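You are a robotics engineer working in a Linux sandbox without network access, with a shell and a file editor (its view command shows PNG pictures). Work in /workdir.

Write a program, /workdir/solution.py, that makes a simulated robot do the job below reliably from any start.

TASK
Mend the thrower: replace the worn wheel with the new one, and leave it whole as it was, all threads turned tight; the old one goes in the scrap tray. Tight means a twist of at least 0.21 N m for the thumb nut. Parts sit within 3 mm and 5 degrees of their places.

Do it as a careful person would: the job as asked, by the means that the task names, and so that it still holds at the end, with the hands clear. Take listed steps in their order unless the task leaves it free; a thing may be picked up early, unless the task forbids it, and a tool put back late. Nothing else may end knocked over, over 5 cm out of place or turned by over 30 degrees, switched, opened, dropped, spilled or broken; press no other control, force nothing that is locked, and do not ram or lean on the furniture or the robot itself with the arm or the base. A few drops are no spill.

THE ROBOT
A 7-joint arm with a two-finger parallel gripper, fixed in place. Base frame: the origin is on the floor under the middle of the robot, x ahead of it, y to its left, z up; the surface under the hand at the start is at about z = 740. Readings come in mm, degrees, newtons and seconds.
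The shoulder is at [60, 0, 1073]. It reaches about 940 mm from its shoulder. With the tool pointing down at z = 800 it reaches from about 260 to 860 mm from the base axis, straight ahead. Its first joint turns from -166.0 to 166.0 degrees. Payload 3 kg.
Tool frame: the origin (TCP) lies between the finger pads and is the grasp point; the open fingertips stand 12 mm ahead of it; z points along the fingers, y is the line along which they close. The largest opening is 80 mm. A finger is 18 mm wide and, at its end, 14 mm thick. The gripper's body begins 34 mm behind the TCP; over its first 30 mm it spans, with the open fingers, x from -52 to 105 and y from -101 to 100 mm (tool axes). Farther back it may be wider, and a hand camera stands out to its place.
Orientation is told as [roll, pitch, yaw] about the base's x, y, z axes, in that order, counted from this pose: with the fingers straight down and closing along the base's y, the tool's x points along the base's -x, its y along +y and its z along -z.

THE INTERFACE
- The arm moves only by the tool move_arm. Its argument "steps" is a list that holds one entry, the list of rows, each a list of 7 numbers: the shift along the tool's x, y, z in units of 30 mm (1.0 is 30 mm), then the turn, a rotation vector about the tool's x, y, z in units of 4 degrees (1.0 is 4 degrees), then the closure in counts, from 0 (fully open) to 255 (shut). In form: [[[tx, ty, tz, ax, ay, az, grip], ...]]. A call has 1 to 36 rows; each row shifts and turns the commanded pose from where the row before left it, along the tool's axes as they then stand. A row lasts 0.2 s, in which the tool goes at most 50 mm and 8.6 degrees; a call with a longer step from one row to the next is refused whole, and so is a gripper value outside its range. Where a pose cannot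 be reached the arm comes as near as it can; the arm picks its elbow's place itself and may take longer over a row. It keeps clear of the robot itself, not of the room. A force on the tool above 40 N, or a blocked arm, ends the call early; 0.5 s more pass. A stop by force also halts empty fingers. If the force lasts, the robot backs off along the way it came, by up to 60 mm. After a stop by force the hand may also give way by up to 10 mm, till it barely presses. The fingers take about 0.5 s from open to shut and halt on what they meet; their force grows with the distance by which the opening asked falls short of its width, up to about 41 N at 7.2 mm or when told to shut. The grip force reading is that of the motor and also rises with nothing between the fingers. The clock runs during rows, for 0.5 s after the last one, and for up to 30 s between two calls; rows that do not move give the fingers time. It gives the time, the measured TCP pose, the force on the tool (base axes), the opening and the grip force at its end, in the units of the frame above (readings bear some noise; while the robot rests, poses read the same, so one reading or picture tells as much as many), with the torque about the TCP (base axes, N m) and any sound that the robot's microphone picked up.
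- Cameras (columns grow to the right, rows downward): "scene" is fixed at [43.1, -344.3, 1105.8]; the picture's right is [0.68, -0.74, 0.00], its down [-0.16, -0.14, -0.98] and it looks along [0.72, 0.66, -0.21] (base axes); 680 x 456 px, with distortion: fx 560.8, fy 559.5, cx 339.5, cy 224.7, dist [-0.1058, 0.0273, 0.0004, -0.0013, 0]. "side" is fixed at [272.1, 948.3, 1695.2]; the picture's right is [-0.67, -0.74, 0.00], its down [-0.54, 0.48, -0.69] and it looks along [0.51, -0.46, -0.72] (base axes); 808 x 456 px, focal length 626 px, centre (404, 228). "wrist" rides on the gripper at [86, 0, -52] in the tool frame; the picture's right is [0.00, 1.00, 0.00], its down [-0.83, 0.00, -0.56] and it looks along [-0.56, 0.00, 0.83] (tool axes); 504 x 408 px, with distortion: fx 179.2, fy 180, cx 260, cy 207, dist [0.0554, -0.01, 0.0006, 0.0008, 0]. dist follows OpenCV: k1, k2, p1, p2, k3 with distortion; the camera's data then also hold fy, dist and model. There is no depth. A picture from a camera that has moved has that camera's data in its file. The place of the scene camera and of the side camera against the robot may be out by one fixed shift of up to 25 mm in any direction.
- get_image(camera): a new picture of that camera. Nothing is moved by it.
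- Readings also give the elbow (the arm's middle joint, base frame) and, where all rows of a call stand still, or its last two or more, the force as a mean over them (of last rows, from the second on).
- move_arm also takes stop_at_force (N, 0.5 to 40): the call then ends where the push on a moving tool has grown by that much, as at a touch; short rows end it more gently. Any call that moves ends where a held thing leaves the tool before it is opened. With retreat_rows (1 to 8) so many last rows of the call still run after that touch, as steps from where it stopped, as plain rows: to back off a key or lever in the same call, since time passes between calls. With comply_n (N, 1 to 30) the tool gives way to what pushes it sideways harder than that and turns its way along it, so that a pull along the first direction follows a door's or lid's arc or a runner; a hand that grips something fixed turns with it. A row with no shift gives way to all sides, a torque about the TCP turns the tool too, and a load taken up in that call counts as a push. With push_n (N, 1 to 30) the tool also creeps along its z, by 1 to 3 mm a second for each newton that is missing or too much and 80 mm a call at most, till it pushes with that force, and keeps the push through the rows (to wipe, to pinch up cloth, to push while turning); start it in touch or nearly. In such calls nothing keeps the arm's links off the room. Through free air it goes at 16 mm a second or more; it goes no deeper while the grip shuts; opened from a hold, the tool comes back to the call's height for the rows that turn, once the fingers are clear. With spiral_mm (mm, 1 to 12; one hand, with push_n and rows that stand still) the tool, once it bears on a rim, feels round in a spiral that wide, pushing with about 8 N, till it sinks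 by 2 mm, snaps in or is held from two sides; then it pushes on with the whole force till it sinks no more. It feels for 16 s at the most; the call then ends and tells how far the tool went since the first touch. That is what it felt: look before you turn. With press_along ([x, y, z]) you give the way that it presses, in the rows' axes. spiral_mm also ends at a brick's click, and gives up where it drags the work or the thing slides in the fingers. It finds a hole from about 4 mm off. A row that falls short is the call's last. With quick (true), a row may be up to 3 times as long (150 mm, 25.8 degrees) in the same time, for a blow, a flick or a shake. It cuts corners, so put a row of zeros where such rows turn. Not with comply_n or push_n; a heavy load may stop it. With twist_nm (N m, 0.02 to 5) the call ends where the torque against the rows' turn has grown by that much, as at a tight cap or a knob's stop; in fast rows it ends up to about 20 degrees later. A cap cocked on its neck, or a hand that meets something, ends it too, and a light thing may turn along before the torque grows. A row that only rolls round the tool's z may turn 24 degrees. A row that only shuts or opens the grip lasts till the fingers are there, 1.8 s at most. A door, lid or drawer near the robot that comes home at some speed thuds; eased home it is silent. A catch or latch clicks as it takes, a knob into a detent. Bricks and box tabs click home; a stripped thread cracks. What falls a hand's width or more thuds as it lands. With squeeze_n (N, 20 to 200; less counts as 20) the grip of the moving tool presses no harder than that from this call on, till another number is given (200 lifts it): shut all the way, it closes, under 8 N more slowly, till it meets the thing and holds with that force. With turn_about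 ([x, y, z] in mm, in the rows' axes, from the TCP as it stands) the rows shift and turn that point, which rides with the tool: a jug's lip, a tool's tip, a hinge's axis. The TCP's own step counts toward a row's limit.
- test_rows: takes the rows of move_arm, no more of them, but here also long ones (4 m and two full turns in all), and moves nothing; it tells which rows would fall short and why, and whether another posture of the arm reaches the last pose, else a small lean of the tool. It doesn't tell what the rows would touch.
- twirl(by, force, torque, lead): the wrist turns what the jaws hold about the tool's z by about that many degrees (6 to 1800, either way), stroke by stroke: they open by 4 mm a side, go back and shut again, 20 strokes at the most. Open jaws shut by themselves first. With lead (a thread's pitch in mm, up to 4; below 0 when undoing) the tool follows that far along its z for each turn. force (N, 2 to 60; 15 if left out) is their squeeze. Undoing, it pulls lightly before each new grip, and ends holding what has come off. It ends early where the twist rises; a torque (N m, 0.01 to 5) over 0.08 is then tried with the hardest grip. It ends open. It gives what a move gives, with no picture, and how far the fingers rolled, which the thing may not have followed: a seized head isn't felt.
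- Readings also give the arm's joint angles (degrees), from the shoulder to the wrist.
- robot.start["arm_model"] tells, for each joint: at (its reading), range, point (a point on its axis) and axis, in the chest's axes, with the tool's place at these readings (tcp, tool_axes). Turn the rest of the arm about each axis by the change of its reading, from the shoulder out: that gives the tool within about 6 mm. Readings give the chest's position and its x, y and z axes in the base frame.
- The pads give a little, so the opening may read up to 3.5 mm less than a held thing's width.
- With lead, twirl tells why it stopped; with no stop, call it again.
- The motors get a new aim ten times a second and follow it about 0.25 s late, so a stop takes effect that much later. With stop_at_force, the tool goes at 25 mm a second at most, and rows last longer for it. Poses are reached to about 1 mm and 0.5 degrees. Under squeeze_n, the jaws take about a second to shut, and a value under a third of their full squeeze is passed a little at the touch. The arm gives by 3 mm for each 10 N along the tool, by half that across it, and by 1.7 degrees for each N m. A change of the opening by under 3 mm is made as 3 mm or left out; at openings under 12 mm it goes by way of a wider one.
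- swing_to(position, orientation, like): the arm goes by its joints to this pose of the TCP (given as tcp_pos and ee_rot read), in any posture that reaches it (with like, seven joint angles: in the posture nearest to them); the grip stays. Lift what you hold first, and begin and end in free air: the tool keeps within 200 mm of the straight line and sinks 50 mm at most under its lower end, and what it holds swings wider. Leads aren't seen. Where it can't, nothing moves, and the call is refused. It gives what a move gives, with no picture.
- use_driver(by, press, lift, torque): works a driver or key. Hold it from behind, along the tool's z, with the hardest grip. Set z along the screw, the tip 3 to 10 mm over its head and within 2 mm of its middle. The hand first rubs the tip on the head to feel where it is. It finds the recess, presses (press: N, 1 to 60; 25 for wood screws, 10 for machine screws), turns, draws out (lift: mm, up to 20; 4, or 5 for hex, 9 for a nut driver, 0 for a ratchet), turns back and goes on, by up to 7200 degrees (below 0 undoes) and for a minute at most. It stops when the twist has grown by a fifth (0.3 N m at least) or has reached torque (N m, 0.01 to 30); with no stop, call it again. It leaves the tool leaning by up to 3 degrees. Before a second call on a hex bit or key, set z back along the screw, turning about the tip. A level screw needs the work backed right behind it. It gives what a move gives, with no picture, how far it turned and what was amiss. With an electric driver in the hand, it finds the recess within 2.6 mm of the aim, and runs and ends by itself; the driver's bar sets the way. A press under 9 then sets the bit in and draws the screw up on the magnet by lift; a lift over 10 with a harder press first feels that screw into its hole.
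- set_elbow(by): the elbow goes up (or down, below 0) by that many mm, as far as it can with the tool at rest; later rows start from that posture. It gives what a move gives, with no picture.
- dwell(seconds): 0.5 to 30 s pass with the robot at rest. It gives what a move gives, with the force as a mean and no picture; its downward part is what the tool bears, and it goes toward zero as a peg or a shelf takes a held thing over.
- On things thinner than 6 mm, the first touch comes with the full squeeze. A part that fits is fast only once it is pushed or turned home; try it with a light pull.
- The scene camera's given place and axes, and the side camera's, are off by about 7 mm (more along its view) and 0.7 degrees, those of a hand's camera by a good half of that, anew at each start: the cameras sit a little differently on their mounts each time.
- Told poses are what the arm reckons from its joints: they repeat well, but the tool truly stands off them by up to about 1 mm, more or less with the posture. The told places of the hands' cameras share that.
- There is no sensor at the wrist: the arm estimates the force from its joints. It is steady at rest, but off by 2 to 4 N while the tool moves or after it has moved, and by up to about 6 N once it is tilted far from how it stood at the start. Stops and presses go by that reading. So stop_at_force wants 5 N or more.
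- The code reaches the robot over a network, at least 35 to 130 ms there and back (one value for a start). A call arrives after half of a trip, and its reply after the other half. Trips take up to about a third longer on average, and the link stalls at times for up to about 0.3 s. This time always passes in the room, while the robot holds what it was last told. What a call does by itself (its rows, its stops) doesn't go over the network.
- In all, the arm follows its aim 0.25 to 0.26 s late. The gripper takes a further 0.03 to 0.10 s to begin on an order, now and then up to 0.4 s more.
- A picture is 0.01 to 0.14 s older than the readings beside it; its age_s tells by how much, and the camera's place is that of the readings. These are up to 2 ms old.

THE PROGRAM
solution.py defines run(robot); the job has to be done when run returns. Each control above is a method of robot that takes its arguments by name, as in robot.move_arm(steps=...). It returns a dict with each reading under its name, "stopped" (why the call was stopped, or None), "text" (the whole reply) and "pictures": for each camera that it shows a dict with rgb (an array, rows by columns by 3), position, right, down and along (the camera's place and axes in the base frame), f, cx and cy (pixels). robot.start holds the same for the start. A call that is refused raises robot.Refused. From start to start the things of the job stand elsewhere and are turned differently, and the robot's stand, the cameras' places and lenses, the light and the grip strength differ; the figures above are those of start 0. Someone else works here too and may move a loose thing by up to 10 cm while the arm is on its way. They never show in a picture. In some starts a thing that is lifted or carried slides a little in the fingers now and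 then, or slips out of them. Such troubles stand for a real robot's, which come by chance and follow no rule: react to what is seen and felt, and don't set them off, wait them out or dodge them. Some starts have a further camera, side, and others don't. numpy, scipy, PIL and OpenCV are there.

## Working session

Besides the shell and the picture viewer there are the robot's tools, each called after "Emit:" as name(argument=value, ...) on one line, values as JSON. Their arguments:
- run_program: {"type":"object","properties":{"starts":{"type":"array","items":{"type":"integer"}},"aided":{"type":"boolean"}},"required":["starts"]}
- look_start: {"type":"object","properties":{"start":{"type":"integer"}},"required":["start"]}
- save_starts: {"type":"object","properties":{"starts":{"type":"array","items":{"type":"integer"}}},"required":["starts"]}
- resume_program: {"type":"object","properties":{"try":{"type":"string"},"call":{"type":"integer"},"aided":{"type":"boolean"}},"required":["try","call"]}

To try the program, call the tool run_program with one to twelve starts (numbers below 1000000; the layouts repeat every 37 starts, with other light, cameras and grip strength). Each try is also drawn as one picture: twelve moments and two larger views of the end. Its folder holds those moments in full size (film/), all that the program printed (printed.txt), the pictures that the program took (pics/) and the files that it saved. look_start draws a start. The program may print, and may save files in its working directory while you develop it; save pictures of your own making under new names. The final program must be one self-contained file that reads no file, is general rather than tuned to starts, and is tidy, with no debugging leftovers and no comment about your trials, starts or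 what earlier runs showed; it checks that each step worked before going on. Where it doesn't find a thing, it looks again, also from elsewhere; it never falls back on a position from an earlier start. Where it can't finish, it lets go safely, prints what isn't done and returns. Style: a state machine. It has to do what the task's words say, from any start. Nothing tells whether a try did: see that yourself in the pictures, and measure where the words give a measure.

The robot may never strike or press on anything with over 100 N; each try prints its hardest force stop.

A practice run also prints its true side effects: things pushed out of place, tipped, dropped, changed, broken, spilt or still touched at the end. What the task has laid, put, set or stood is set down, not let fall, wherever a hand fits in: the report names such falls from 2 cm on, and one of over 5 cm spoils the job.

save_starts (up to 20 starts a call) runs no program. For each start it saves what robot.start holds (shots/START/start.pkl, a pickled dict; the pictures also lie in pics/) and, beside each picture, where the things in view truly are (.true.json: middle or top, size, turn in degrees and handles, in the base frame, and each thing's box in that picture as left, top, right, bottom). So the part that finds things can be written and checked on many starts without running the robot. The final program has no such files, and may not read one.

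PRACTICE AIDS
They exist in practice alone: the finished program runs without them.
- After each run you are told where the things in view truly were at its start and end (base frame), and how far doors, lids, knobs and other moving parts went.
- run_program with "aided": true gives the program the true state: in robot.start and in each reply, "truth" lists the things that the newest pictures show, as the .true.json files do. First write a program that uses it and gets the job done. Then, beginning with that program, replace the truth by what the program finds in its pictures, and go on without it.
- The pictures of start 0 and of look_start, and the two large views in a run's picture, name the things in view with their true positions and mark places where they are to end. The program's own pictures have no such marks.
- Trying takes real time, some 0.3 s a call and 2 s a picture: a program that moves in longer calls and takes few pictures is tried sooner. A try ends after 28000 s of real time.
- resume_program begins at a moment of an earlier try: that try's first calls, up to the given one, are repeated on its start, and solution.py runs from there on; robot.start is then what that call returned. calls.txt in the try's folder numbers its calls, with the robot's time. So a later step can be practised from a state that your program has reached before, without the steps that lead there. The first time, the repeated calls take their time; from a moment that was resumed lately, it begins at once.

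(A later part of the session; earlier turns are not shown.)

```bash
cd /workdir/dev; cat p1_arm.py p2*.py
```

```text
"""Mend the ball thrower: swap the worn wheel for the new one and close it up again.

Lengths are in mm, angles in degrees, forces in N. A "yaw" of the hand is its turn about the
vertical; a "lean" tips it about the closing line of the fingers so that its camera rises;
a "bank" tips that line itself.
"""
from contextlib import suppress
from dataclasses import dataclass, replace
from enum import Enum
from functools import cached_property

import cv2
import numpy as np
from scipy import ndimage
from scipy.optimize import least_squares, minimize
from scipy.spatial.transform import Rotation


class Trouble(Exception):
    """A step did not work; the state machine decides what follows."""


class Missing(Trouble):
    """A thing cannot be found, or cannot be taken where it lies."""


# ---------------------------------------------------------------------------- geometry
UP = np.array([0.0, 0.0, 1.0])
TOOL_DOWN = np.diag([-1.0, 1.0, -1.0])


def turn_z(angle):
    return Rotation.from_euler("z", angle, degrees=True).as_matrix()


def turn_by(vector):
    return Rotation.from_rotvec(vector, degrees=True).as_matrix()


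def attitude(yaw, lean=0.0, bank=0.0):
    """The tool's axes, as columns."""
    return Rotation.from_euler("xyz", [bank, lean, yaw], degrees=True).as_matrix() @ TOOL_DOWN


def unit(vector):
    return vector / np.linalg.norm(vector)


def heading(vector):
    return float(np.degrees(np.arctan2(vector[1], vector[0])))


def wrap(angle, period=360.0):
    return (angle + period / 2) % period - period / 2


def at_height(point, z):
    return np.array([point[0], point[1], z], float)


def apart(a, b):
    """Distance between two points as seen from above."""
    return float(np.hypot(a[0] - b[0], a[1] - b[1]))


def ring(radius, z=0.0, count=32):
    angles = np.linspace(0, 2 * np.pi, count, endpoint=False)
    return np.stack([radius * np.cos(angles), radius * np.sin(angles), np.full(count, z)], 1)


@dataclass
class Pose:
    place: np.ndarray
    axes: np.ndarray

    def at(self, local):
        return self.place + np.asarray(local, float) @ self.axes.T

    def local(self, points):
        return (np.asarray(points, float) - self.place) @ self.axes

    def angle_to(self, other):
        return float(np.degrees(Rotation.from_matrix(self.axes.T @ other.axes).magnitude()))

    @property
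    def yaw(self):
        return heading(self.axes[:, 0])

    @property
    def tilt(self):
        return float(np.degrees(np.arccos(np.clip(self.axes[2, 2], -1, 1))))


# ---------------------------------------------------------------------------- the arm
TABLE_ABOUT = 740.0
FINGER_TIP = 12.0            # the fingertips stand this far ahead of the TCP
CAMERA_OUT = 86.0            # and the camera this far to its side
WIDE_OPEN = 80.0
FULL_SQUEEZE = 200
TOUCH, BUMP = 7.0, 12.0      # growth of force that counts as a touch, and as something in the way
HAND_BOXES = [(-52, 36, 102, -34), (36, 106, 50, -34)]   # body and camera: x from, x to, half width, front
LEAN_RANGE = (-25, 50)       # with more lean, one of them meets the table before the fingers do
UPPER_ARM, FOREARM, FOREARM_KINK = 326.6, 392.8, 12.1
WRIST_BACK, WRIST_SIDE = 207.0, 88.0     # from the TCP to the centre of the wrist
WRIST_RADIUS, WRIST_PLATE = 62.0, 100.0  # the wrist's bulk, and how far it goes on to one side
WRIST_REACH = (215.0, 708.0)             # the wrist is kept at such distances from the shoulder
ROLL_RANGE = (-100.0, 215.0)             # what the last joint allows, with some help from the elbow
WOUND_UP = 70.0                          # a turn of the upper arm beyond which it does not come back by itself


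def finger_depth(lean):
    """How far below the TCP the fingers end."""
    return FINGER_TIP * np.cos(np.radians(lean)) + 9 * abs(np.sin(np.radians(lean)))


class Arm:
    """Moves the tool through poses given in the base frame and keeps the last readings."""

    def __init__(self, robot):
        self.robot = robot
        start = robot.start
        self.shoulder = np.add(start["chest position"], start["arm_model"]["point"][1])
        self.gap = WIDE_OPEN
        self.sounds = ""
        self._read(start)
        self.aim, self.aim_axes = self.pos.copy(), self.axes.copy()

    def _read(self, reply):
        self.pos = np.array(reply["tcp_pos"], float)
        self.axes = attitude(*reply["ee_rot"][::-1])
        self.opening = reply["opening"]
        self.twist, self.joints = reply["moment"][2], reply["joint angles"]
        self.falls_short = "out of reach" in reply["text"]
        self.stopped, _, sequel = (reply["stopped"] or "").partition(";")
        self.keeps_line = "row's line" in sequel
        self.sounds += str(reply.get("heard", ""))

    # ------------------------------------------------------------------------ its shape
    def bearing(self, point):
        return heading(point - self.shoulder)

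    def angles(self, point, axes):
        """Yaw, lean and bank, the yaw counted so that it lies in the last joint's range."""
        bank, lean, yaw = Rotation.from_matrix(axes @ TOOL_DOWN).as_euler("xyz", degrees=True)
        middle = self.bearing(point) + np.mean(ROLL_RANGE)
        return np.array([middle + wrap(yaw - middle), lean, bank])

    @property
    def yaw(self):
        return self.angles(self.aim, self.aim_axes)[0]

    def wrist(self, point, axes):
        """With the elbow up: the centre of the wrist, the axis about which it bends, and its bend."""
        along = axes[:, 2]
        flange = point - WRIST_BACK * along
        left = side = unit(np.cross(UP, flange - self.shoulder))
        for _ in range(3):
            centre = flange - WRIST_SIDE * unit(np.cross(along, side))
            length = np.linalg.norm(centre - self.shoulder)
            dip = np.arccos(min((length ** 2 + FOREARM ** 2 - UPPER_ARM ** 2) / (2 * length * FOREARM), 1))
            forearm = turn_by(left * (np.degrees(dip) + FOREARM_KINK)) @ (centre - self.shoulder) / length
            side = np.cross(forearm, along) + 0.1 * left
            side = unit(side - along * (side @ along)) * np.sign(side @ left)
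        return centre, side, np.degrees(np.arctan2(np.cross(forearm, along) @ side, forearm @ along))

    def stretch(self, point, axes):
        return np.linalg.norm(self.wrist(point, axes)[0] - self.shoulder)

    def reaches(self, point, axes):
        centre, side, bend = self.wrist(point, axes)
        roll = -np.degrees(np.arctan2(side @ axes[:, 0], side @ axes[:, 1]))
        return bool(WRIST_REACH[0] <= np.linalg.norm(centre - self.shoulder) <= WRIST_REACH[1]
                    and abs(wrap(roll - np.mean(ROLL_RANGE))) <= np.ptp(ROLL_RANGE) / 2
                    and (bend > 8 or axes[2, 2] < -0.99)
                    and centre[2] + min(WRIST_PLATE * side[2], 0) > TABLE_ABOUT + WRIST_RADIUS + 10)

    def within_reach(self, point, axes):
        """The point, drawn towards the robot as far as the arm's length demands."""
        inward = -turn_z(self.bearing(point))[:, 0]
        for _ in range(100):
            if self.stretch(point, axes) <= WRIST_REACH[1] + 4:
                break
            point = point + 4 * inward
        return point

    def clearance(self, obstacles, point, axes, gap, inner=0.0):
        """How far hand and wrist stay from obstacles at a pose; below zero where they meet them.
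        The fingers need the room from a gap down to an inner one."""
        x, y, z = Pose(point, axes).local(obstacles).T
        y = np.abs(y)
        beyond = [np.max([low - x, x - high, y - half, z - front], 0) for low, high, half, front in HAND_BOXES]
        outer = gap / 2 + 15 + 0.45 * np.maximum(-z, 0)
        beyond.append(np.max([np.abs(x) - 10, inner / 2 - y, y - outer, z - FINGER_TIP], 0))
        centre, side, _ = self.wrist(point, axes)
        on_axis = centre + np.clip((obstacles - centre) @ side, 0, WRIST_PLATE)[:, None] * side
        return float(np.min(beyond + [np.linalg.norm(obstacles - on_axis, axis=1) - WRIST_RADIUS], initial=100.0))

    # ------------------------------------------------------------------------ its moves
    def follow(self, poses, **options):
        """Runs rows through each (position, axes, gap). Returns whether the last one was reached."""
        rows, ends = [], []
        pos, axes = self.aim, self.aim_axes
        for goal, goal_axes, gap in poses:
            turn = Rotation.from_matrix(axes.T @ goal_axes).as_rotvec(degrees=True)
            shift = goal - pos
            only_rolls = np.linalg.norm(shift) + np.linalg.norm(turn[:2]) < 1e-6
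            count = int(max(np.linalg.norm(turn) / (23.9 if only_rolls else 8.5), np.linalg.norm(shift) / 49)) + 1
            for _ in range(count):
                row = np.r_[axes.T @ shift / count / 30, turn / count / 4, 255 * (1 - gap / WIDE_OPEN)]
                rows.append([round(float(value), 7) for value in row])
                pos, axes = pos + shift / count, axes @ turn_by(turn / count)
                ends.append((pos, axes, gap))
        for first in range(0, len(rows), 36):
            origin = self.aim
            self._read(self.robot.move_arm(steps=[rows[first:first + 36]], **options))
            self.aim, self.aim_axes, self.gap = ends[first:first + 36][-1]
            if self.keeps_line:
                line = (self.aim - origin) / max(np.linalg.norm(self.aim - origin), 1e-6)
                self.aim = origin + line * ((self.pos - origin) @ line)
            elif self.stopped or "push_n" in options:
                self.aim, self.aim_axes = self.pos.copy(), self.axes.copy()
            if self.stopped:
                return False
        return True

    def run(self, poses, **options):
        """Like follow, for a way on which nothing should stop the hand."""
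        if not self.follow(poses, **options):
            raise Trouble(f"the arm was {self.stopped}")

    def glide(self, poses):
        """Like run, through free air. The known aim is drawn towards the readings, so it cannot drift."""
        for way in (poses, []):
            self.run(way + poses[-1:])
            miss = self.pos - self.aim
            lag = Rotation.from_matrix(self.aim_axes.T @ self.axes).as_rotvec(degrees=True)
            error = max(np.linalg.norm(miss) / 4, np.linalg.norm(lag) / 1.5)
            share = 0.0 if self.falls_short else 0.3 if error < 1 else 1.0
            self.aim, self.aim_axes = self.aim + share * miss, self.aim_axes @ turn_by(share * lag)
            if share < 1:
                break
        if error > 4:
            raise Trouble("the arm fell short of its goal")

    def unwind(self, height):
        """High above the table, brings an arm that has wound itself up back to its plain posture."""
        bearing = self.bearing(self.aim)
        self.cross(self.shoulder + turn_z(bearing) @ (480, 0, 20), attitude(bearing + 45), height, self.gap)
        with suppress(self.robot.Refused):
            self._read(self.robot.swing_to(position=self.pos.tolist(), orientation=[0.0, 0.0, bearing],
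                                           like=[bearing, 0.0, 0.0, 120.0, 0.0, 60.0, 0.0]))
            self.aim, self.aim_axes = self.pos.copy(), self.axes.copy()

    def line(self, start, goal, step, axes=None, gap=None):
        """Poses along a straight line, in an attitude that stays."""
        axes, gap = self.aim_axes if axes is None else axes, self.gap if gap is None else gap
        count = int(np.linalg.norm(goal - start) / step) + 1
        return [(start + (goal - start) * k / count, axes, gap) for k in range(1, count + 1)]

    def sweep(self, point, first, last, lean, gap):
        """Poses that turn the hand about the vertical through a point, from one yaw to another."""
        count = int(abs(last - first) / (8.4 if lean else 23.8)) + 1
        return [(point, attitude(yaw, lean), gap) for yaw in np.linspace(first, last, count + 1)[1:]]

    def cross(self, end, axes, height, gap):
        """Up to a height and on to a pose. Steep leans are kept for the ends of the way."""
        start = at_height(self.aim, max(self.aim[2], height))
        poses = self.line(self.aim, start, 30) if start[2] > self.aim[2] + 1 else []
        poses += poses[-1:]
        first, last = self.angles(self.aim, self.aim_axes), self.angles(end, axes)
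        eased = [angles * (1, -8 < angles[1] < 32, 1) for angles in (first, last)]
        stops = np.hstack([[start, start, end, end], [first, *eased, last]])
        for here, there in zip(stops, stops[1:]):
            count = int(np.ceil(max(np.linalg.norm((there - here)[:3]) / 35, np.linalg.norm((there - here)[3:]) / 8.3)))
            for stop in np.linspace(here, there, count + 1)[1:]:
                poses.append((self.within_reach(stop[:3], attitude(*stop[3:])), attitude(*stop[3:]), gap))
        self.glide(poses or [(end, axes, gap)])

    def travel(self, goal, axes, height, gap=None):
        """Up to a height, across, and gently down to the goal."""
        if height and self.gap > 0 and abs(self.joints[2]) > WOUND_UP:
            self.unwind(height)
        self.cross(at_height(goal, max(goal[2], height)), axes, height, self.gap if gap is None else gap)
        if height > goal[2] + 1:
            self.approach(goal)

    def rise(self, by, step=8):
        self.run(self.line(self.aim, self.aim + by * UP, step))

    def creep(self, goal, step=2.5, force=TOUCH):
        """Goes slowly along a straight line. Returns whether a touch stopped the hand."""
        if self.follow(self.line(self.aim, goal, step), stop_at_force=force):
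            return False
        if "force" not in self.stopped:
            raise Trouble(f"the arm was {self.stopped}")
        return True

    def approach(self, goal, short=2.5, force=BUMP):
        """Goes carefully along a straight line on which nothing should be in the way."""
        for _ in range(2):
            if not self.creep(goal, 5, force) or np.linalg.norm(self.pos - goal) < short:
                return
        raise Trouble("something is in the hand's way")

    def touch_down(self, expected, beyond=8.0):
        """Lowers the hand until it bears on something. Returns how far above the expected height."""
        for _ in range(4):
            before = self.pos[2]
            touched = self.creep(at_height(self.aim, expected - beyond))
            if not touched or not expected + 2 < self.pos[2] < before - 1:
                break
        return self.pos[2] - expected

    def set_gap(self, gap):
        self.run([(self.aim, self.aim_axes, gap)], squeeze_n=FULL_SQUEEZE)

    def feel_for_hole(self):
        """Pushes straight down and circles. Returns whether what is held has found its pin."""
        axes = self.aim_axes
        self.follow([(self.aim, axes, self.gap)] * 3, push_n=8, spiral_mm=4,
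                    press_along=[float(value) for value in -axes[2]])
        return "sank" in self.stopped


# ---------------------------------------------------------------------------- the thrower
# Its own frame has the origin in the middle of the hood's top, x towards the back, y to the left.
HOOD_HALF = np.array([82.0, 102.1])
HOOD_TOP = 115.0             # above the table, when it is on the thrower
HOOD_HEIGHT = 72.0
HANDLE = np.array([-14.0, 0.0, 14.0])                   # where it is held
HANDLE_WIDTH = 15.0
BALL_HOLE = (40.0, 0.0, 35.0, 35.0)                     # middle and half axes
PAW = [(-62.85, 0.0, 8.2, 9.15), (-45.5, 5.55, 5.8, 4.2), (-45.5, -5.55, 5.8, 4.2),
       (-53.75, 13.5, 4.9, 3.9), (-53.75, -13.5, 4.9, 3.9)]
STUDS = [(56.0, -72.0), (56.0, 72.0)]
SHAFTS = [(-25.0, -57.0), (-25.0, 57.0)]
TRAY_HALF, TRAY_FLOOR, TRAY_RIM = np.array([67.0, 57.0]), 4.0, 30.0
PITCH, THREAD_LENGTH = 1.0, 6.0
TIGHT = 0.21                 # N m


def spaced(low, high):
    return np.linspace(low, high, int((high - low) / 4) + 2)


def block(middle, half, low, high):
    """A solid is a cloud of points on its surface; this one is a box."""
    lines = spaced(-half[0], half[0]), spaced(-half[1], half[1]), spaced(low, high)
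    grid = np.stack(np.meshgrid(*lines, indexing="ij"), -1)
    skin = np.ones(grid.shape[:3], bool)
    skin[1:-1, 1:-1, :-1] = False
    return grid[skin] + (*middle, 0)


def drum(middle, radius, low, high):
    rings = [(radius, z) for z in spaced(low, high)] + [(r, z) for r in spaced(0, radius) for z in (low, high)]
    return np.vstack([ring(r, z, int(1.6 * r) + 6) for r, z in rings]) + (*middle, 0)


BASE_SOLIDS = [block((0, 0), HOOD_HALF, -HOOD_TOP, -HOOD_HEIGHT),
               *[block((0, y), (12, 14), -HOOD_TOP, 6 - HOOD_TOP) for y in (-116, 116)],             # feet
               *[block((0, y), (76, 2.5), -HOOD_HEIGHT, 5 - HOOD_HEIGHT) for y in (-18.5, 18.5)],    # rails
               *[drum(xy, 7, -HOOD_HEIGHT, 8) for xy in STUDS],
               *[drum(xy, *size) for xy in SHAFTS for size in ((4, -60, -13), (11, -HOOD_HEIGHT, -60))]]
HOOD_SOLIDS = [block((0, 0), HOOD_HALF, -HOOD_HEIGHT, 0), block(HANDLE[:2], (9, 36), 0, 24),
               drum(BALL_HOLE[:2], BALL_HOLE[2], 0, 4)]
TRAY_SOLIDS = [block((0, 0), TRAY_HALF, 0, TRAY_FLOOR),
               *[block(side * TRAY_HALF, np.where(side, 3, TRAY_HALF), 0, TRAY_RIM)
                 for side in np.array([(1, 0), (-1, 0), (0, 1), (0, -1)])]]

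# Colours as log ratios (red/green, green/blue), counted from those of the table's wood.
# Grey and dark are the hue of white at less brightness.
WOOD, WHITE, BLUE, RED, ORANGE, BRASS, GREEN, LIME, GREY, DARK = range(10)
HUES = np.array([(0.0, 0.0), (-0.34, -0.26), (-0.85, -0.55), (0.58, -0.24),
                 (0.27, 0.48), (-0.1, 0.64), (-0.72, -0.05), (-0.55, 0.5)], np.float32)
BORE, PLAIN, HUB = 0.5, 2.0, 4.5         # brightness of a hole, of an upright side, and of a white middle
HUB_RADIUS = 18.0


@dataclass(frozen=True)
class Part:
    """A kind of round part. Heights count from its foot."""
    name: str
    colours: tuple
    drums: tuple             # radius, bottom and top of each cylinder of its shape, the widest last
    width: float             # the opening that it reads when held
    grip: float              # height at which it is held when upright
    seat: float              # height of its foot in the thrower's frame
    pin: float               # how far its pin or stud stands above that seat
    stances: tuple = (0, 90)  # tilts in which it can lie; without 180, both its ends are alike
    marks: tuple = ()        # height, radius and brightness of each disc that shows on an end

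    @property
    def radius(self):
        return self.drums[-1][0]

    @property
    def height(self):
        return self.drums[-1][2]

    @cached_property
    def rims(self):
        return np.array([np.vstack([ring(radius, z) for z in heights]) for radius, *heights in self.drums])

    @cached_property
    def solid(self):
        return np.vstack([drum((0, 0), *size) for size in self.drums])

    def resting(self, place, axes):
        """Its pose on a level, with its middle over a place on that level."""
        foot = place - self.height / 2 * axes[:, 2]
        return Pose(at_height(foot, place[2] - (self.rims @ axes[2]).min()), axes)

    def ground(self, pose):
        """The place under its middle, level with its lowest point."""
        return at_height(pose.at(self.height / 2 * UP), pose.at(self.rims)[..., 2].min())


NUT = Part("thumb nut", (DARK,), ((9.0, 0.0, 12.0), (14.5, 12.0, 24.0)), width=28.5, grip=18.0, seat=0.0, pin=10.0,
           stances=(0, 65, 90, 180), marks=((0.0, 3.2, BORE),))
CAP = Part("shaft cap", (DARK,), ((9.3, 0.0, 14.0),), width=18.1, grip=13.5, seat=-23.0, pin=10.0,
           stances=(0, 90, 180), marks=((0.0, 3.5, BORE),))
SPACER = Part("spacer", (BRASS, ORANGE), ((12.0, 0.0, 9.0),), width=23.0, grip=13.0, seat=-32.0, pin=19.0)
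NEW_WHEEL = Part("new wheel", (ORANGE, BRASS), ((28.0, 0.0, 28.0),), width=55.6, grip=22.0, seat=-60.0, pin=47.0,
                 marks=((0.0, HUB_RADIUS + 1.5, HUB), (28.0, HUB_RADIUS + 1.5, HUB)))
WORN_WHEEL = replace(NEW_WHEEL, name="worn wheel", colours=(GREY, DARK))


class Where(Enum):
    SEATED = "on its seat in the thrower"
    TIGHT = "turned tight"
    HELD = "in the hand"
    PARKED = "upright on the table, with room round it"
    SCRAPPED = "in the scrap tray"
    ASTRAY = "found somewhere else"
    LOST = "not where it should be"


@dataclass(eq=False)
class Thing:
    """One part, with its seat and its last known pose; while it is held, that is in the tool's frame."""
    part: Part
    home: np.ndarray
    pose: Pose
    where: Where = Where.SEATED
    width: float = 0.0       # across it, the way it is held
    undone: float = 0.0      # how far a nut has been turned up its thread

    @classmethod
    def seated(cls, part, thrower, xy):
        home = thrower.at((*xy, part.seat))
        return cls(part, home, Pose(home, np.eye(3)))

    @property
    def ground(self):
        return self.part.ground(self.pose)
```

```bash
cd /workdir/dev; cat p3_vision.py
```

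```text
# ---------------------------------------------------------------------------- seeing
GOOD_MATCH = 0.68             # of a part's outline with its pixels
SHADING_WEIGHT = 0.3
MOUNT_DOUBT = np.array([8.0, 8.0, 8.0, 2.0, 2.0, 2.0])


def hue_and_light(picture):
    logs = np.log(cv2.GaussianBlur(np.float32(picture["rgb"]), (0, 0), 0.7) + 10)
    return logs[..., :2] - logs[..., 1:], logs.mean(2)


def wood_hue(picture):
    """The hue that a camera gives to the table: a common one, with white common beside it."""
    hue = hue_and_light(picture)[0].reshape(-1, 2)
    edges = np.arange(-0.5, 0.8, 0.01)
    counts = ndimage.gaussian_filter(np.histogram2d(*hue.T, bins=(edges, edges))[0], 3)
    pairs = counts * np.sqrt(ndimage.shift(counts, -100 * HUES[WHITE], order=0))
    return edges[list(np.unravel_index(pairs.argmax(), pairs.shape))] + 0.005


class View:
    """A picture with its camera. The mount is the camera's error, a shift and a turn; for the
    hand's camera the tool's pose and its opening tell what the hand covers."""

    def __init__(self, picture, wood, mount=(0.0,) * 6, tool=None, gap=WIDE_OPEN):
        self.rgb = picture["rgb"].astype(np.float32)
        self.lens = np.array([[picture["f"], 0, picture["cx"]],
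                              [0, picture.get("fy", picture["f"]), picture["cy"]], [0, 0, 1]])
        self.distortion = np.array(picture.get("dist", np.zeros(5)), float)
        axes = np.array([picture["right"], picture["down"], picture["along"]]).T
        self.told = Pose(np.array(picture["position"], float), Rotation.from_matrix(axes).as_matrix())
        self.remount(mount)
        self.tool = tool
        hue, light = hue_and_light(picture)
        colours = np.linalg.norm((hue - wood)[:, :, None] - HUES, axis=3).argmin(2)
        wooden = np.linalg.norm(hue - wood, axis=2) < 0.08
        self.light = light - np.median(light[wooden] if wooden.sum() > 2000 else light)
        shades = np.select([self.light < -0.12, self.light < 0.27], [DARK, GREY], WHITE)
        self.colours = np.where(colours == WHITE, shades, colours)
        self.covered = self._hand(gap) if tool else np.zeros(self.colours.shape, bool)

    def remount(self, mount):
        self.camera = Pose(self.told.at(mount[:3]), self.told.axes @ turn_by(mount[3:]))

    def _hand(self, gap):
        covered = np.zeros(self.colours.shape, bool)
        covered[int(self.project(self.tool.at((20, 0, -34)))[1]):] = True
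        for side in (1, -1):
            corners = [(x, side * (gap / 2 + y), z) for x in (-12, 12)
                       for y, z in ((-2, 14), (18, 14), (-4, -36), (38, -36))]
            covered |= filled_hull(self.project(self.tool.at(corners)), covered.shape)
        return covered

    def project(self, points):
        seen = self.camera.local(points)
        x, y = np.moveaxis(seen[..., :2] / np.maximum(seen[..., 2:], 1e-3), -1, 0)
        k1, k2, p1, p2 = self.distortion[:4]
        r2 = np.minimum(x * x + y * y, 4.5)
        gain = 1 + k1 * r2 + k2 * r2 * r2
        bent = np.stack([x * gain + 2 * p1 * x * y + p2 * (r2 + 2 * x * x),
                         y * gain + p1 * (r2 + 2 * y * y) + 2 * p2 * x * y], -1)
        return np.clip(bent * np.diag(self.lens)[:2] + self.lens[:2, 2], -3000, 3000)

    def on_level(self, pixel, z):
        """Where the ray through a pixel meets a level plane."""
        flat = cv2.undistortPoints(np.array([[pixel]], float), self.lens, self.distortion).ravel()
        ray = self.camera.axes @ np.r_[flat, 1.0]
        return self.camera.place + ray * (z - self.camera.place[2]) / min(ray[2], -0.05)

    def sample(self, layer, points):
        """A layer's values where points show; NaN outside the picture."""
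        return sample(layer, self.project(points))

    def mask(self, *colours):
        return np.isin(self.colours, colours) & ~self.covered

    def outline(self, solid):
        """The pixels that a solid covers."""
        return filled_hull(self.project(solid), self.colours.shape)

    def share(self, colours, points):
        """The part of these points that shows one of these colours."""
        return float(np.nan_to_num(self.sample(self.mask(*colours), points)).mean())


def sample(layer, pixels):
    return ndimage.map_coordinates(np.asarray(layer, np.float32), [pixels[..., 1], pixels[..., 0]], order=1, cval=np.nan)


def level_grid(centre, half, step):
    """Points on a level square, indexed by x, then y."""
    line = np.arange(-half, half + step / 2, step)
    x, y = np.meshgrid(line, line, indexing="ij")
    return centre + np.stack([x, y, 0 * x], -1)


def filled_hull(pixels, shape):
    """The mask of all pixels within the convex hull of some points of a picture."""
    corners = cv2.convexHull(np.float32(pixels))[:, 0].astype(float)
    low, high = np.clip([corners.min(0), corners.max(0) + 1], 0, shape[::-1]).astype(int)
    rows, columns = np.mgrid[low[1]:high[1], low[0]:high[0]]
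    inside = np.ones(rows.shape, bool)
    for (x, y), (next_x, next_y) in zip(corners, np.roll(corners, -1, 0)):
        inside &= (next_x - x) * (rows - y) >= (next_y - y) * (columns - x)
    mask = np.zeros(shape, bool)
    mask[low[1]:high[1], low[0]:high[0]] = inside
    return mask


def blobs(mask, least):
    """The connected regions of a mask, each filled to its convex hull, largest first."""
    borders = cv2.findContours(mask.astype(np.uint8), cv2.RETR_LIST, cv2.CHAIN_APPROX_SIMPLE)[0]
    outer = sorted((border for border in borders if cv2.contourArea(border, True) <= -least), key=cv2.contourArea)
    return [filled_hull(border[:, 0], mask.shape) for border in outer[::-1][:20]]


def middle_of(mask):
    return np.array([columns.mean(), rows.mean()])


def blue_spot(view, z):
    """Roughly where the largest blue thing is, or None."""
    found = blobs(ndimage.binary_opening(view.mask(BLUE), iterations=2), 500)
    return view.on_level(middle_of(found[0]), z) if found else None


def hood_pattern(local):
    """What points in the plane of the hood's top count for it when they are blue."""
    outside = (np.abs(local[..., :2]) - HOOD_HALF).max(-1)
    pattern = np.select([outside < 0, outside < 12], [1.0, -1.0])
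    pattern[(np.abs(local[..., :2] - HANDLE[:2]) < (12, 38)).all(-1)] = 0.0
    for (x, y, rx, ry), weight in [(BALL_HOLE, -0.5)] + [(mark, -5.0) for mark in PAW]:
        pattern[np.hypot((local[..., 0] - x) / rx, (local[..., 1] - y) / ry) < 1] = weight
    return np.float32(pattern)


def match_hood(view, near):
    """The level pose, near a point and at its height, in which the hood's pattern fits best; or None."""
    step, half = 3.0, 141.0
    grid = level_grid(near, 2.2 * half, step)
    blue = np.nan_to_num(view.sample(view.mask(BLUE), grid) * 2 - 1)
    best_score, best = 0.0, None
    for yaw in range(0, 360, 4):
        pattern = hood_pattern(level_grid(np.zeros(3), half, step) @ turn_z(yaw))
        scores = cv2.matchTemplate(blue, pattern, cv2.TM_CCORR) / np.abs(pattern).sum()
        if scores.max() > best_score:
            best_score, edge = scores.max(), len(pattern) // 2
            row, column = np.unravel_index(scores.argmax(), scores.shape)
            best = Pose(grid[row + edge, column + edge], turn_z(yaw))
    return best if best_score > 0.4 else None


def climb(score, count, step):
    """So many values near zero that give the best score."""
    simplex = np.vstack([np.zeros(count), step * np.eye(count)])
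    return minimize(lambda values: -score(values), simplex[0], method="Nelder-Mead",
                    options={"initial_simplex": simplex, "xatol": step / 30, "fatol": 0.002}).x


def tip_hood(view, guesses):
    """The pose in which the hood's pattern fits best, however tilted, starting from some guesses."""
    points = level_grid(np.zeros(3), 120, 3.0).reshape(-1, 3)
    pattern = hood_pattern(points)
    points, pattern = points[pattern != 0], pattern[pattern != 0]
    blue = np.float32(np.where(view.covered, np.nan, ndimage.gaussian_filter(view.mask(BLUE) * 2.0 - 1, 1.5)))

    def moved(pose, values):
        return Pose(pose.at(values[:3]), pose.axes @ turn_by(0.7 * values[3:]))

    def score(pose):
        votes = view.sample(blue, pose.at(points)) * pattern
        return np.nansum(votes) / (np.abs(pattern)[~np.isnan(votes)].sum() + 100)

    poses = [moved(guess, climb(lambda values: score(moved(guess, values)), 6, 10)) for guess in guesses]
    return max(poses, key=score)


def hood_edges():
    """Points on the edges of the hood's blue top, the ways out of the blue, and which are walls."""
    points, outward, walls = [], [], []
    along = np.linspace(-1, 1, 34)[1:-1, None]
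    for side in np.array([(1, 0, 0), (-1, 0, 0), (0, 1, 0), (0, -1, 0)], float):
        points.append((side + along * np.cross(UP, side)) * np.r_[HOOD_HALF, 0])
        outward.append(np.tile(side, (len(along), 1)))
        walls += [True] * len(along)
    for x, y, rx, ry in [BALL_HOLE] + PAW:
        circle = ring(1.0, count=int(rx) + 6)
        points.append(circle * (rx, ry, 0) + (x, y, 0))
        outward.append(-circle)
        walls += [rx > 20] * len(circle)
    return np.vstack(points), np.vstack(outward), np.array(walls)


def find_hood_edges(view, pose, reach):
    """For each edge point, where the blue ends within some pixels of it, and the way across."""
    points, outward, walls = hood_edges()
    points, outward = pose.at(points), outward @ pose.axes.T
    pixels = view.project(points)
    tangent = view.project(points + 0.5 * np.cross(pose.axes[:, 2], outward)) - pixels
    across = tangent[:, ::-1] * (-1, 1) / (np.linalg.norm(tangent, axis=1, keepdims=True) + 1e-9)
    across *= np.sign(((view.project(points + 0.5 * outward) - pixels) * across).sum(1, keepdims=True))
    steps = np.arange(-reach - 1, reach + 1.01, 0.25)
    blueness = np.where(view.covered, np.nan, view.rgb[..., 2] - view.rgb[..., 0])
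    profile = sample(blueness, pixels[:, None] + steps[:, None] * across[:, None])
    fall = -4 * ndimage.gaussian_filter1d(np.nan_to_num(profile), 2.5, axis=1, order=1, mode="nearest")
    peak = fall[:, 4:-4].argmax(1) + 4
    before, top, after = (fall[np.arange(len(peak)), peak + k] for k in (-1, 0, 1))
    offset = steps[peak] + np.clip((before - after) / (8 * np.minimum(before - 2 * top + after, -1e-6)), -1, 1)
    hides_wall = ((view.camera.place - points) * outward).sum(1) < 0
    good = ~np.isnan(profile).any(1) & (top > 12) & (top >= before) & (top >= after)
    good &= np.where(walls, hides_wall, reach < 5)
    return good, (pixels + offset[:, None] * across)[good], across[good]


def fit_hood(views, pose, doubt, mount=None):
    """The hood's exact pose from its edges, or None. Doubt is how far each of the pose's shifts
    and turns may be off. With a mount given, the camera's error is fitted too and left in it."""
    points = hood_edges()[0]
    values = np.zeros(6) if mount is None else np.r_[np.zeros(6), mount / MOUNT_DOUBT]

    def apply(values):
        if mount is not None:
            mount[:] = values[6:] * MOUNT_DOUBT
            for view in views:
                view.remount(mount)
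        change = values[:6] * doubt
        return Pose(pose.place + change[:3], turn_by(change[3:]) @ pose.axes)

    def misses(values, edges):
        placed = apply(values).at(points)
        return np.concatenate([((view.project(placed[good]) - found) * across).sum(1)
                               for view, (good, found, across) in zip(views, edges)])

    def costs(values, edges, scale):
        miss = misses(values, edges) / scale
        return np.r_[scale * np.sign(miss) * np.sqrt(np.log1p(miss ** 2)), values]

    for reach in (16, 8, 4, 2, 2):
        edges = [find_hood_edges(view, apply(values), reach) for view in views]
        values = least_squares(costs, values, args=(edges, max(0.4, reach / 6))).x
    return apply(values) if (np.abs(misses(values, edges)) < 0.8).sum() >= 60 * len(views) else None


def measure_hood(view, guesses):
    """The hood's exact pose in one view, however it lies; or None."""
    return fit_hood([view], tip_hood(view, guesses), (10,) * 6) if guesses else None


class Patch:
    """The piece of a view round a place where a part may lie, seen head-on. What the hand or
    any of some solids cover counts neither for the part nor against it."""
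    HALF = 50

    def __init__(self, view, part, place, solids):
        sight = place + part.height / 2 * UP - view.camera.place
        right = unit(np.cross(view.camera.axes[:, 1], sight))
        self.eye = Pose(view.camera.place, np.column_stack([right, np.cross(unit(sight), right), unit(sight)]))
        step = (1.5 * part.radius + 22) / self.HALF
        self.part, self.zoom = part, np.linalg.norm(sight) / step
        points = self.eye.at(step * level_grid(self.zoom * UP, self.HALF, 1.0))
        hidden = np.zeros(points.shape[:2], np.uint8)
        for solid in solids:
            cv2.fillConvexPoly(hidden, cv2.convexHull(self.pixels(solid)), 1, shift=4)
        self.shown = (view.sample(~view.covered, points) > 0.5) & ~ndimage.binary_dilation(hidden, iterations=2)
        self.light = np.nan_to_num(view.sample(view.light, points))
        coloured = view.sample(view.mask(*part.colours), points) > 0.5
        self.pure = ndimage.binary_erosion(coloured | (self.light < -0.6), iterations=2)
        if part.colours == (DARK,):          # the blur of the picture eats into dark things
            coloured = ndimage.binary_dilation(coloured)
        self.coloured = ndimage.gaussian_filter(np.float32(coloured), 0.7)
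        self.border = cv2.getStructuringElement(cv2.MORPH_ELLIPSE, (2 * round(0.35 * part.radius / step) + 1,) * 2)

    def pixels(self, points):
        """Where points show, in sixteenths of a pixel."""
        seen = self.eye.local(points)
        return np.int32(16 * np.clip(seen[..., 1::-1] * self.zoom / np.maximum(seen[..., 2:], 5) + self.HALF, -999, 999))

    def render(self, pose):
        """How bright the part would be in a pose, lit from above; zero beside it."""
        part, image = self.part, np.zeros(self.shown.shape, np.float32)
        eye, up = pose.local(self.eye.place), pose.axes[2]
        outward = ring(1.0) + np.roll(ring(1.0), -1, 0)
        drums = list(zip(self.pixels(pose.at(part.rims)), part.drums))
        for rims, (radius, low, high) in drums[::1 if eye[2] > part.drums[0][2] else -1]:
            lower, upper = np.split(rims, 2)
            sides = np.stack([lower, upper, np.roll(upper, -1, 0), np.roll(lower, -1, 0)], 1)
            facing = outward @ eye > 2 * radius
            faces = [*zip(sides[facing], outward[facing] @ up / 2)]
            faces += [(lower, -up[2])] * int(eye[2] < low) + [(upper, up[2])] * int(eye[2] > high)
            for corners, rise in faces:
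                cv2.fillConvexPoly(image, corners, PLAIN + rise, shift=4)
        for z, radius, tone in part.marks:
            if (eye[2] - z) * (z - part.height / 2) > 0:
                cv2.fillConvexPoly(image, self.pixels(pose.at(ring(radius, z))), tone, shift=4)
        return image

    def compare(self, pose):
        """For a pose: the area on which picture and part agree, the area that either claims, and
        the sums from which the correlation of their brightness follows."""
        image = self.render(pose)
        inside = np.uint8(image > 0)
        around = cv2.dilate(inside, self.border) > inside
        body = (inside > 0) & (image < HUB)
        shown = body & self.shown
        claimed = 0.85 * shown.sum() + 0.15 * body.sum() + self.coloured[around & self.shown].sum()
        core = (cv2.erode(inside, np.ones((3, 3))) > 0) & self.shown & (self.pure | ~body)
        pairs = np.array([cv2.GaussianBlur(image, (0, 0), 1.2)[core], self.light[core]])
        pairs -= pairs.sum(1, keepdims=True) / (core.sum() + 1e-6)
        return self.coloured[shown].sum(), claimed + 1, pairs[0] @ pairs[1], *(pairs ** 2).sum(1)


@dataclass
class Fit:
    pose: Pose
    match: float             # of the outlines, from 0 to 1
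    shading: float           # correlation of the brightness within them

    @property
    def score(self):
        return self.match + SHADING_WEIGHT * self.shading


def fit_part(patches, place, axes, freedom):
    """The best fit of a part to some patches. It starts resting on a place; with a freedom of 2
    it may shift, with 3 turn too, with 6 also rise and tip."""
    def fit_at(values):
        x, y, turn, lift, *tip = np.r_[values, np.zeros(6 - freedom)]
        turned = turn_z(5 * turn) @ axes @ turn_by((3 * tip[0], 3 * tip[1], 0))
        pose = patches[0].part.resting(place + (x, y, abs(lift)), turned)
        agreed, claimed, product, drawn, seen = np.sum([patch.compare(pose) for patch in patches], 0)
        return Fit(pose, agreed / claimed, product / np.sqrt((drawn + 0.01 * claimed) * (seen + 0.001 * claimed)))

    return fit_at(climb(lambda values: fit_at(values).score, freedom, 4))


def fit_stance(patches, place, turns=6):
    """The fits of a part in the stances in which it can lie on a level, the best first."""
    part = patches[0].part
    fits = [fit_part(patches, place, turn_z(turn) @ turn_by((0, tilt, 0)), 3 if tilt % 180 else 2)
            for tilt in part.stances for turn in np.linspace(0, 360, turns if tilt % 180 else 1, endpoint=False)]
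    return sorted(fits, key=lambda fit: -fit.score)


def fit_anyhow(patches, place):
    """The best fit of a part that may also lean on something or hang on a pin."""
    fits = fit_stance(patches, place)
    free = max((fit_part(patches, patches[0].part.ground(fit.pose), fit.pose.axes, 6) for fit in fits[:4]),
               key=lambda fit: fit.score)
    return free if free.score > fits[0].score + 0.07 else fits[0]


def find_tray(view, z):
    """The pose of the red tray (x along its length) on a level, or None."""
    for blob in blobs(ndimage.binary_closing(view.mask(RED), iterations=2), 300):
        grid = level_grid(view.on_level(middle_of(blob), z + TRAY_RIM), 130, 2)
        inside = (view.sample(blob, grid) > 0.5) & (view.sample(blob, grid - 0.8 * TRAY_RIM * UP) > 0.5)
        if inside.any():
            middle, size, angle = cv2.minAreaRect(np.float32(grid[inside][:, :2]))
            if np.abs(np.array(sorted(size, reverse=True)) - 2 * TRAY_HALF).max() < 15:
                return Pose(at_height(middle, z), turn_z(angle + 90 * (size[1] > size[0])))
    return None


def find_hub(view, top):
    """The middle of a wheel's white hub near a place on its top, and the yaw of a corner of its
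    hexagonal bore; or None."""
    grid = level_grid(top, 30, 0.25)
    offsets = (grid - top)[..., :2]
    white = np.nan_to_num(view.sample(view.rgb[..., 2], grid))
    bright = np.percentile(white[np.linalg.norm(offsets, axis=2) < HUB_RADIUS - 4], 70)
    for blob in blobs(white > 0.65 * bright, 4000):
        middle = offsets[blob].mean(0)
        if np.linalg.norm(middle) < 10 and abs(np.sqrt(blob.sum() / np.pi) / 4 - HUB_RADIUS) < 2:
            dark = np.clip(0.85 - white / bright, 0, 0.6) * (np.linalg.norm(offsets - middle, axis=2) < 6.5)
            spokes = (offsets - np.average(offsets, (0, 1), dark[..., None] * np.ones(2) + 1e-9)) @ (1, 1j)
            corner = np.angle((dark * (np.abs(spokes) > 2.5) * np.exp(6j * np.angle(spokes))).sum(), deg=True) / 6
            return top + np.r_[middle, 0], corner
    return None
```

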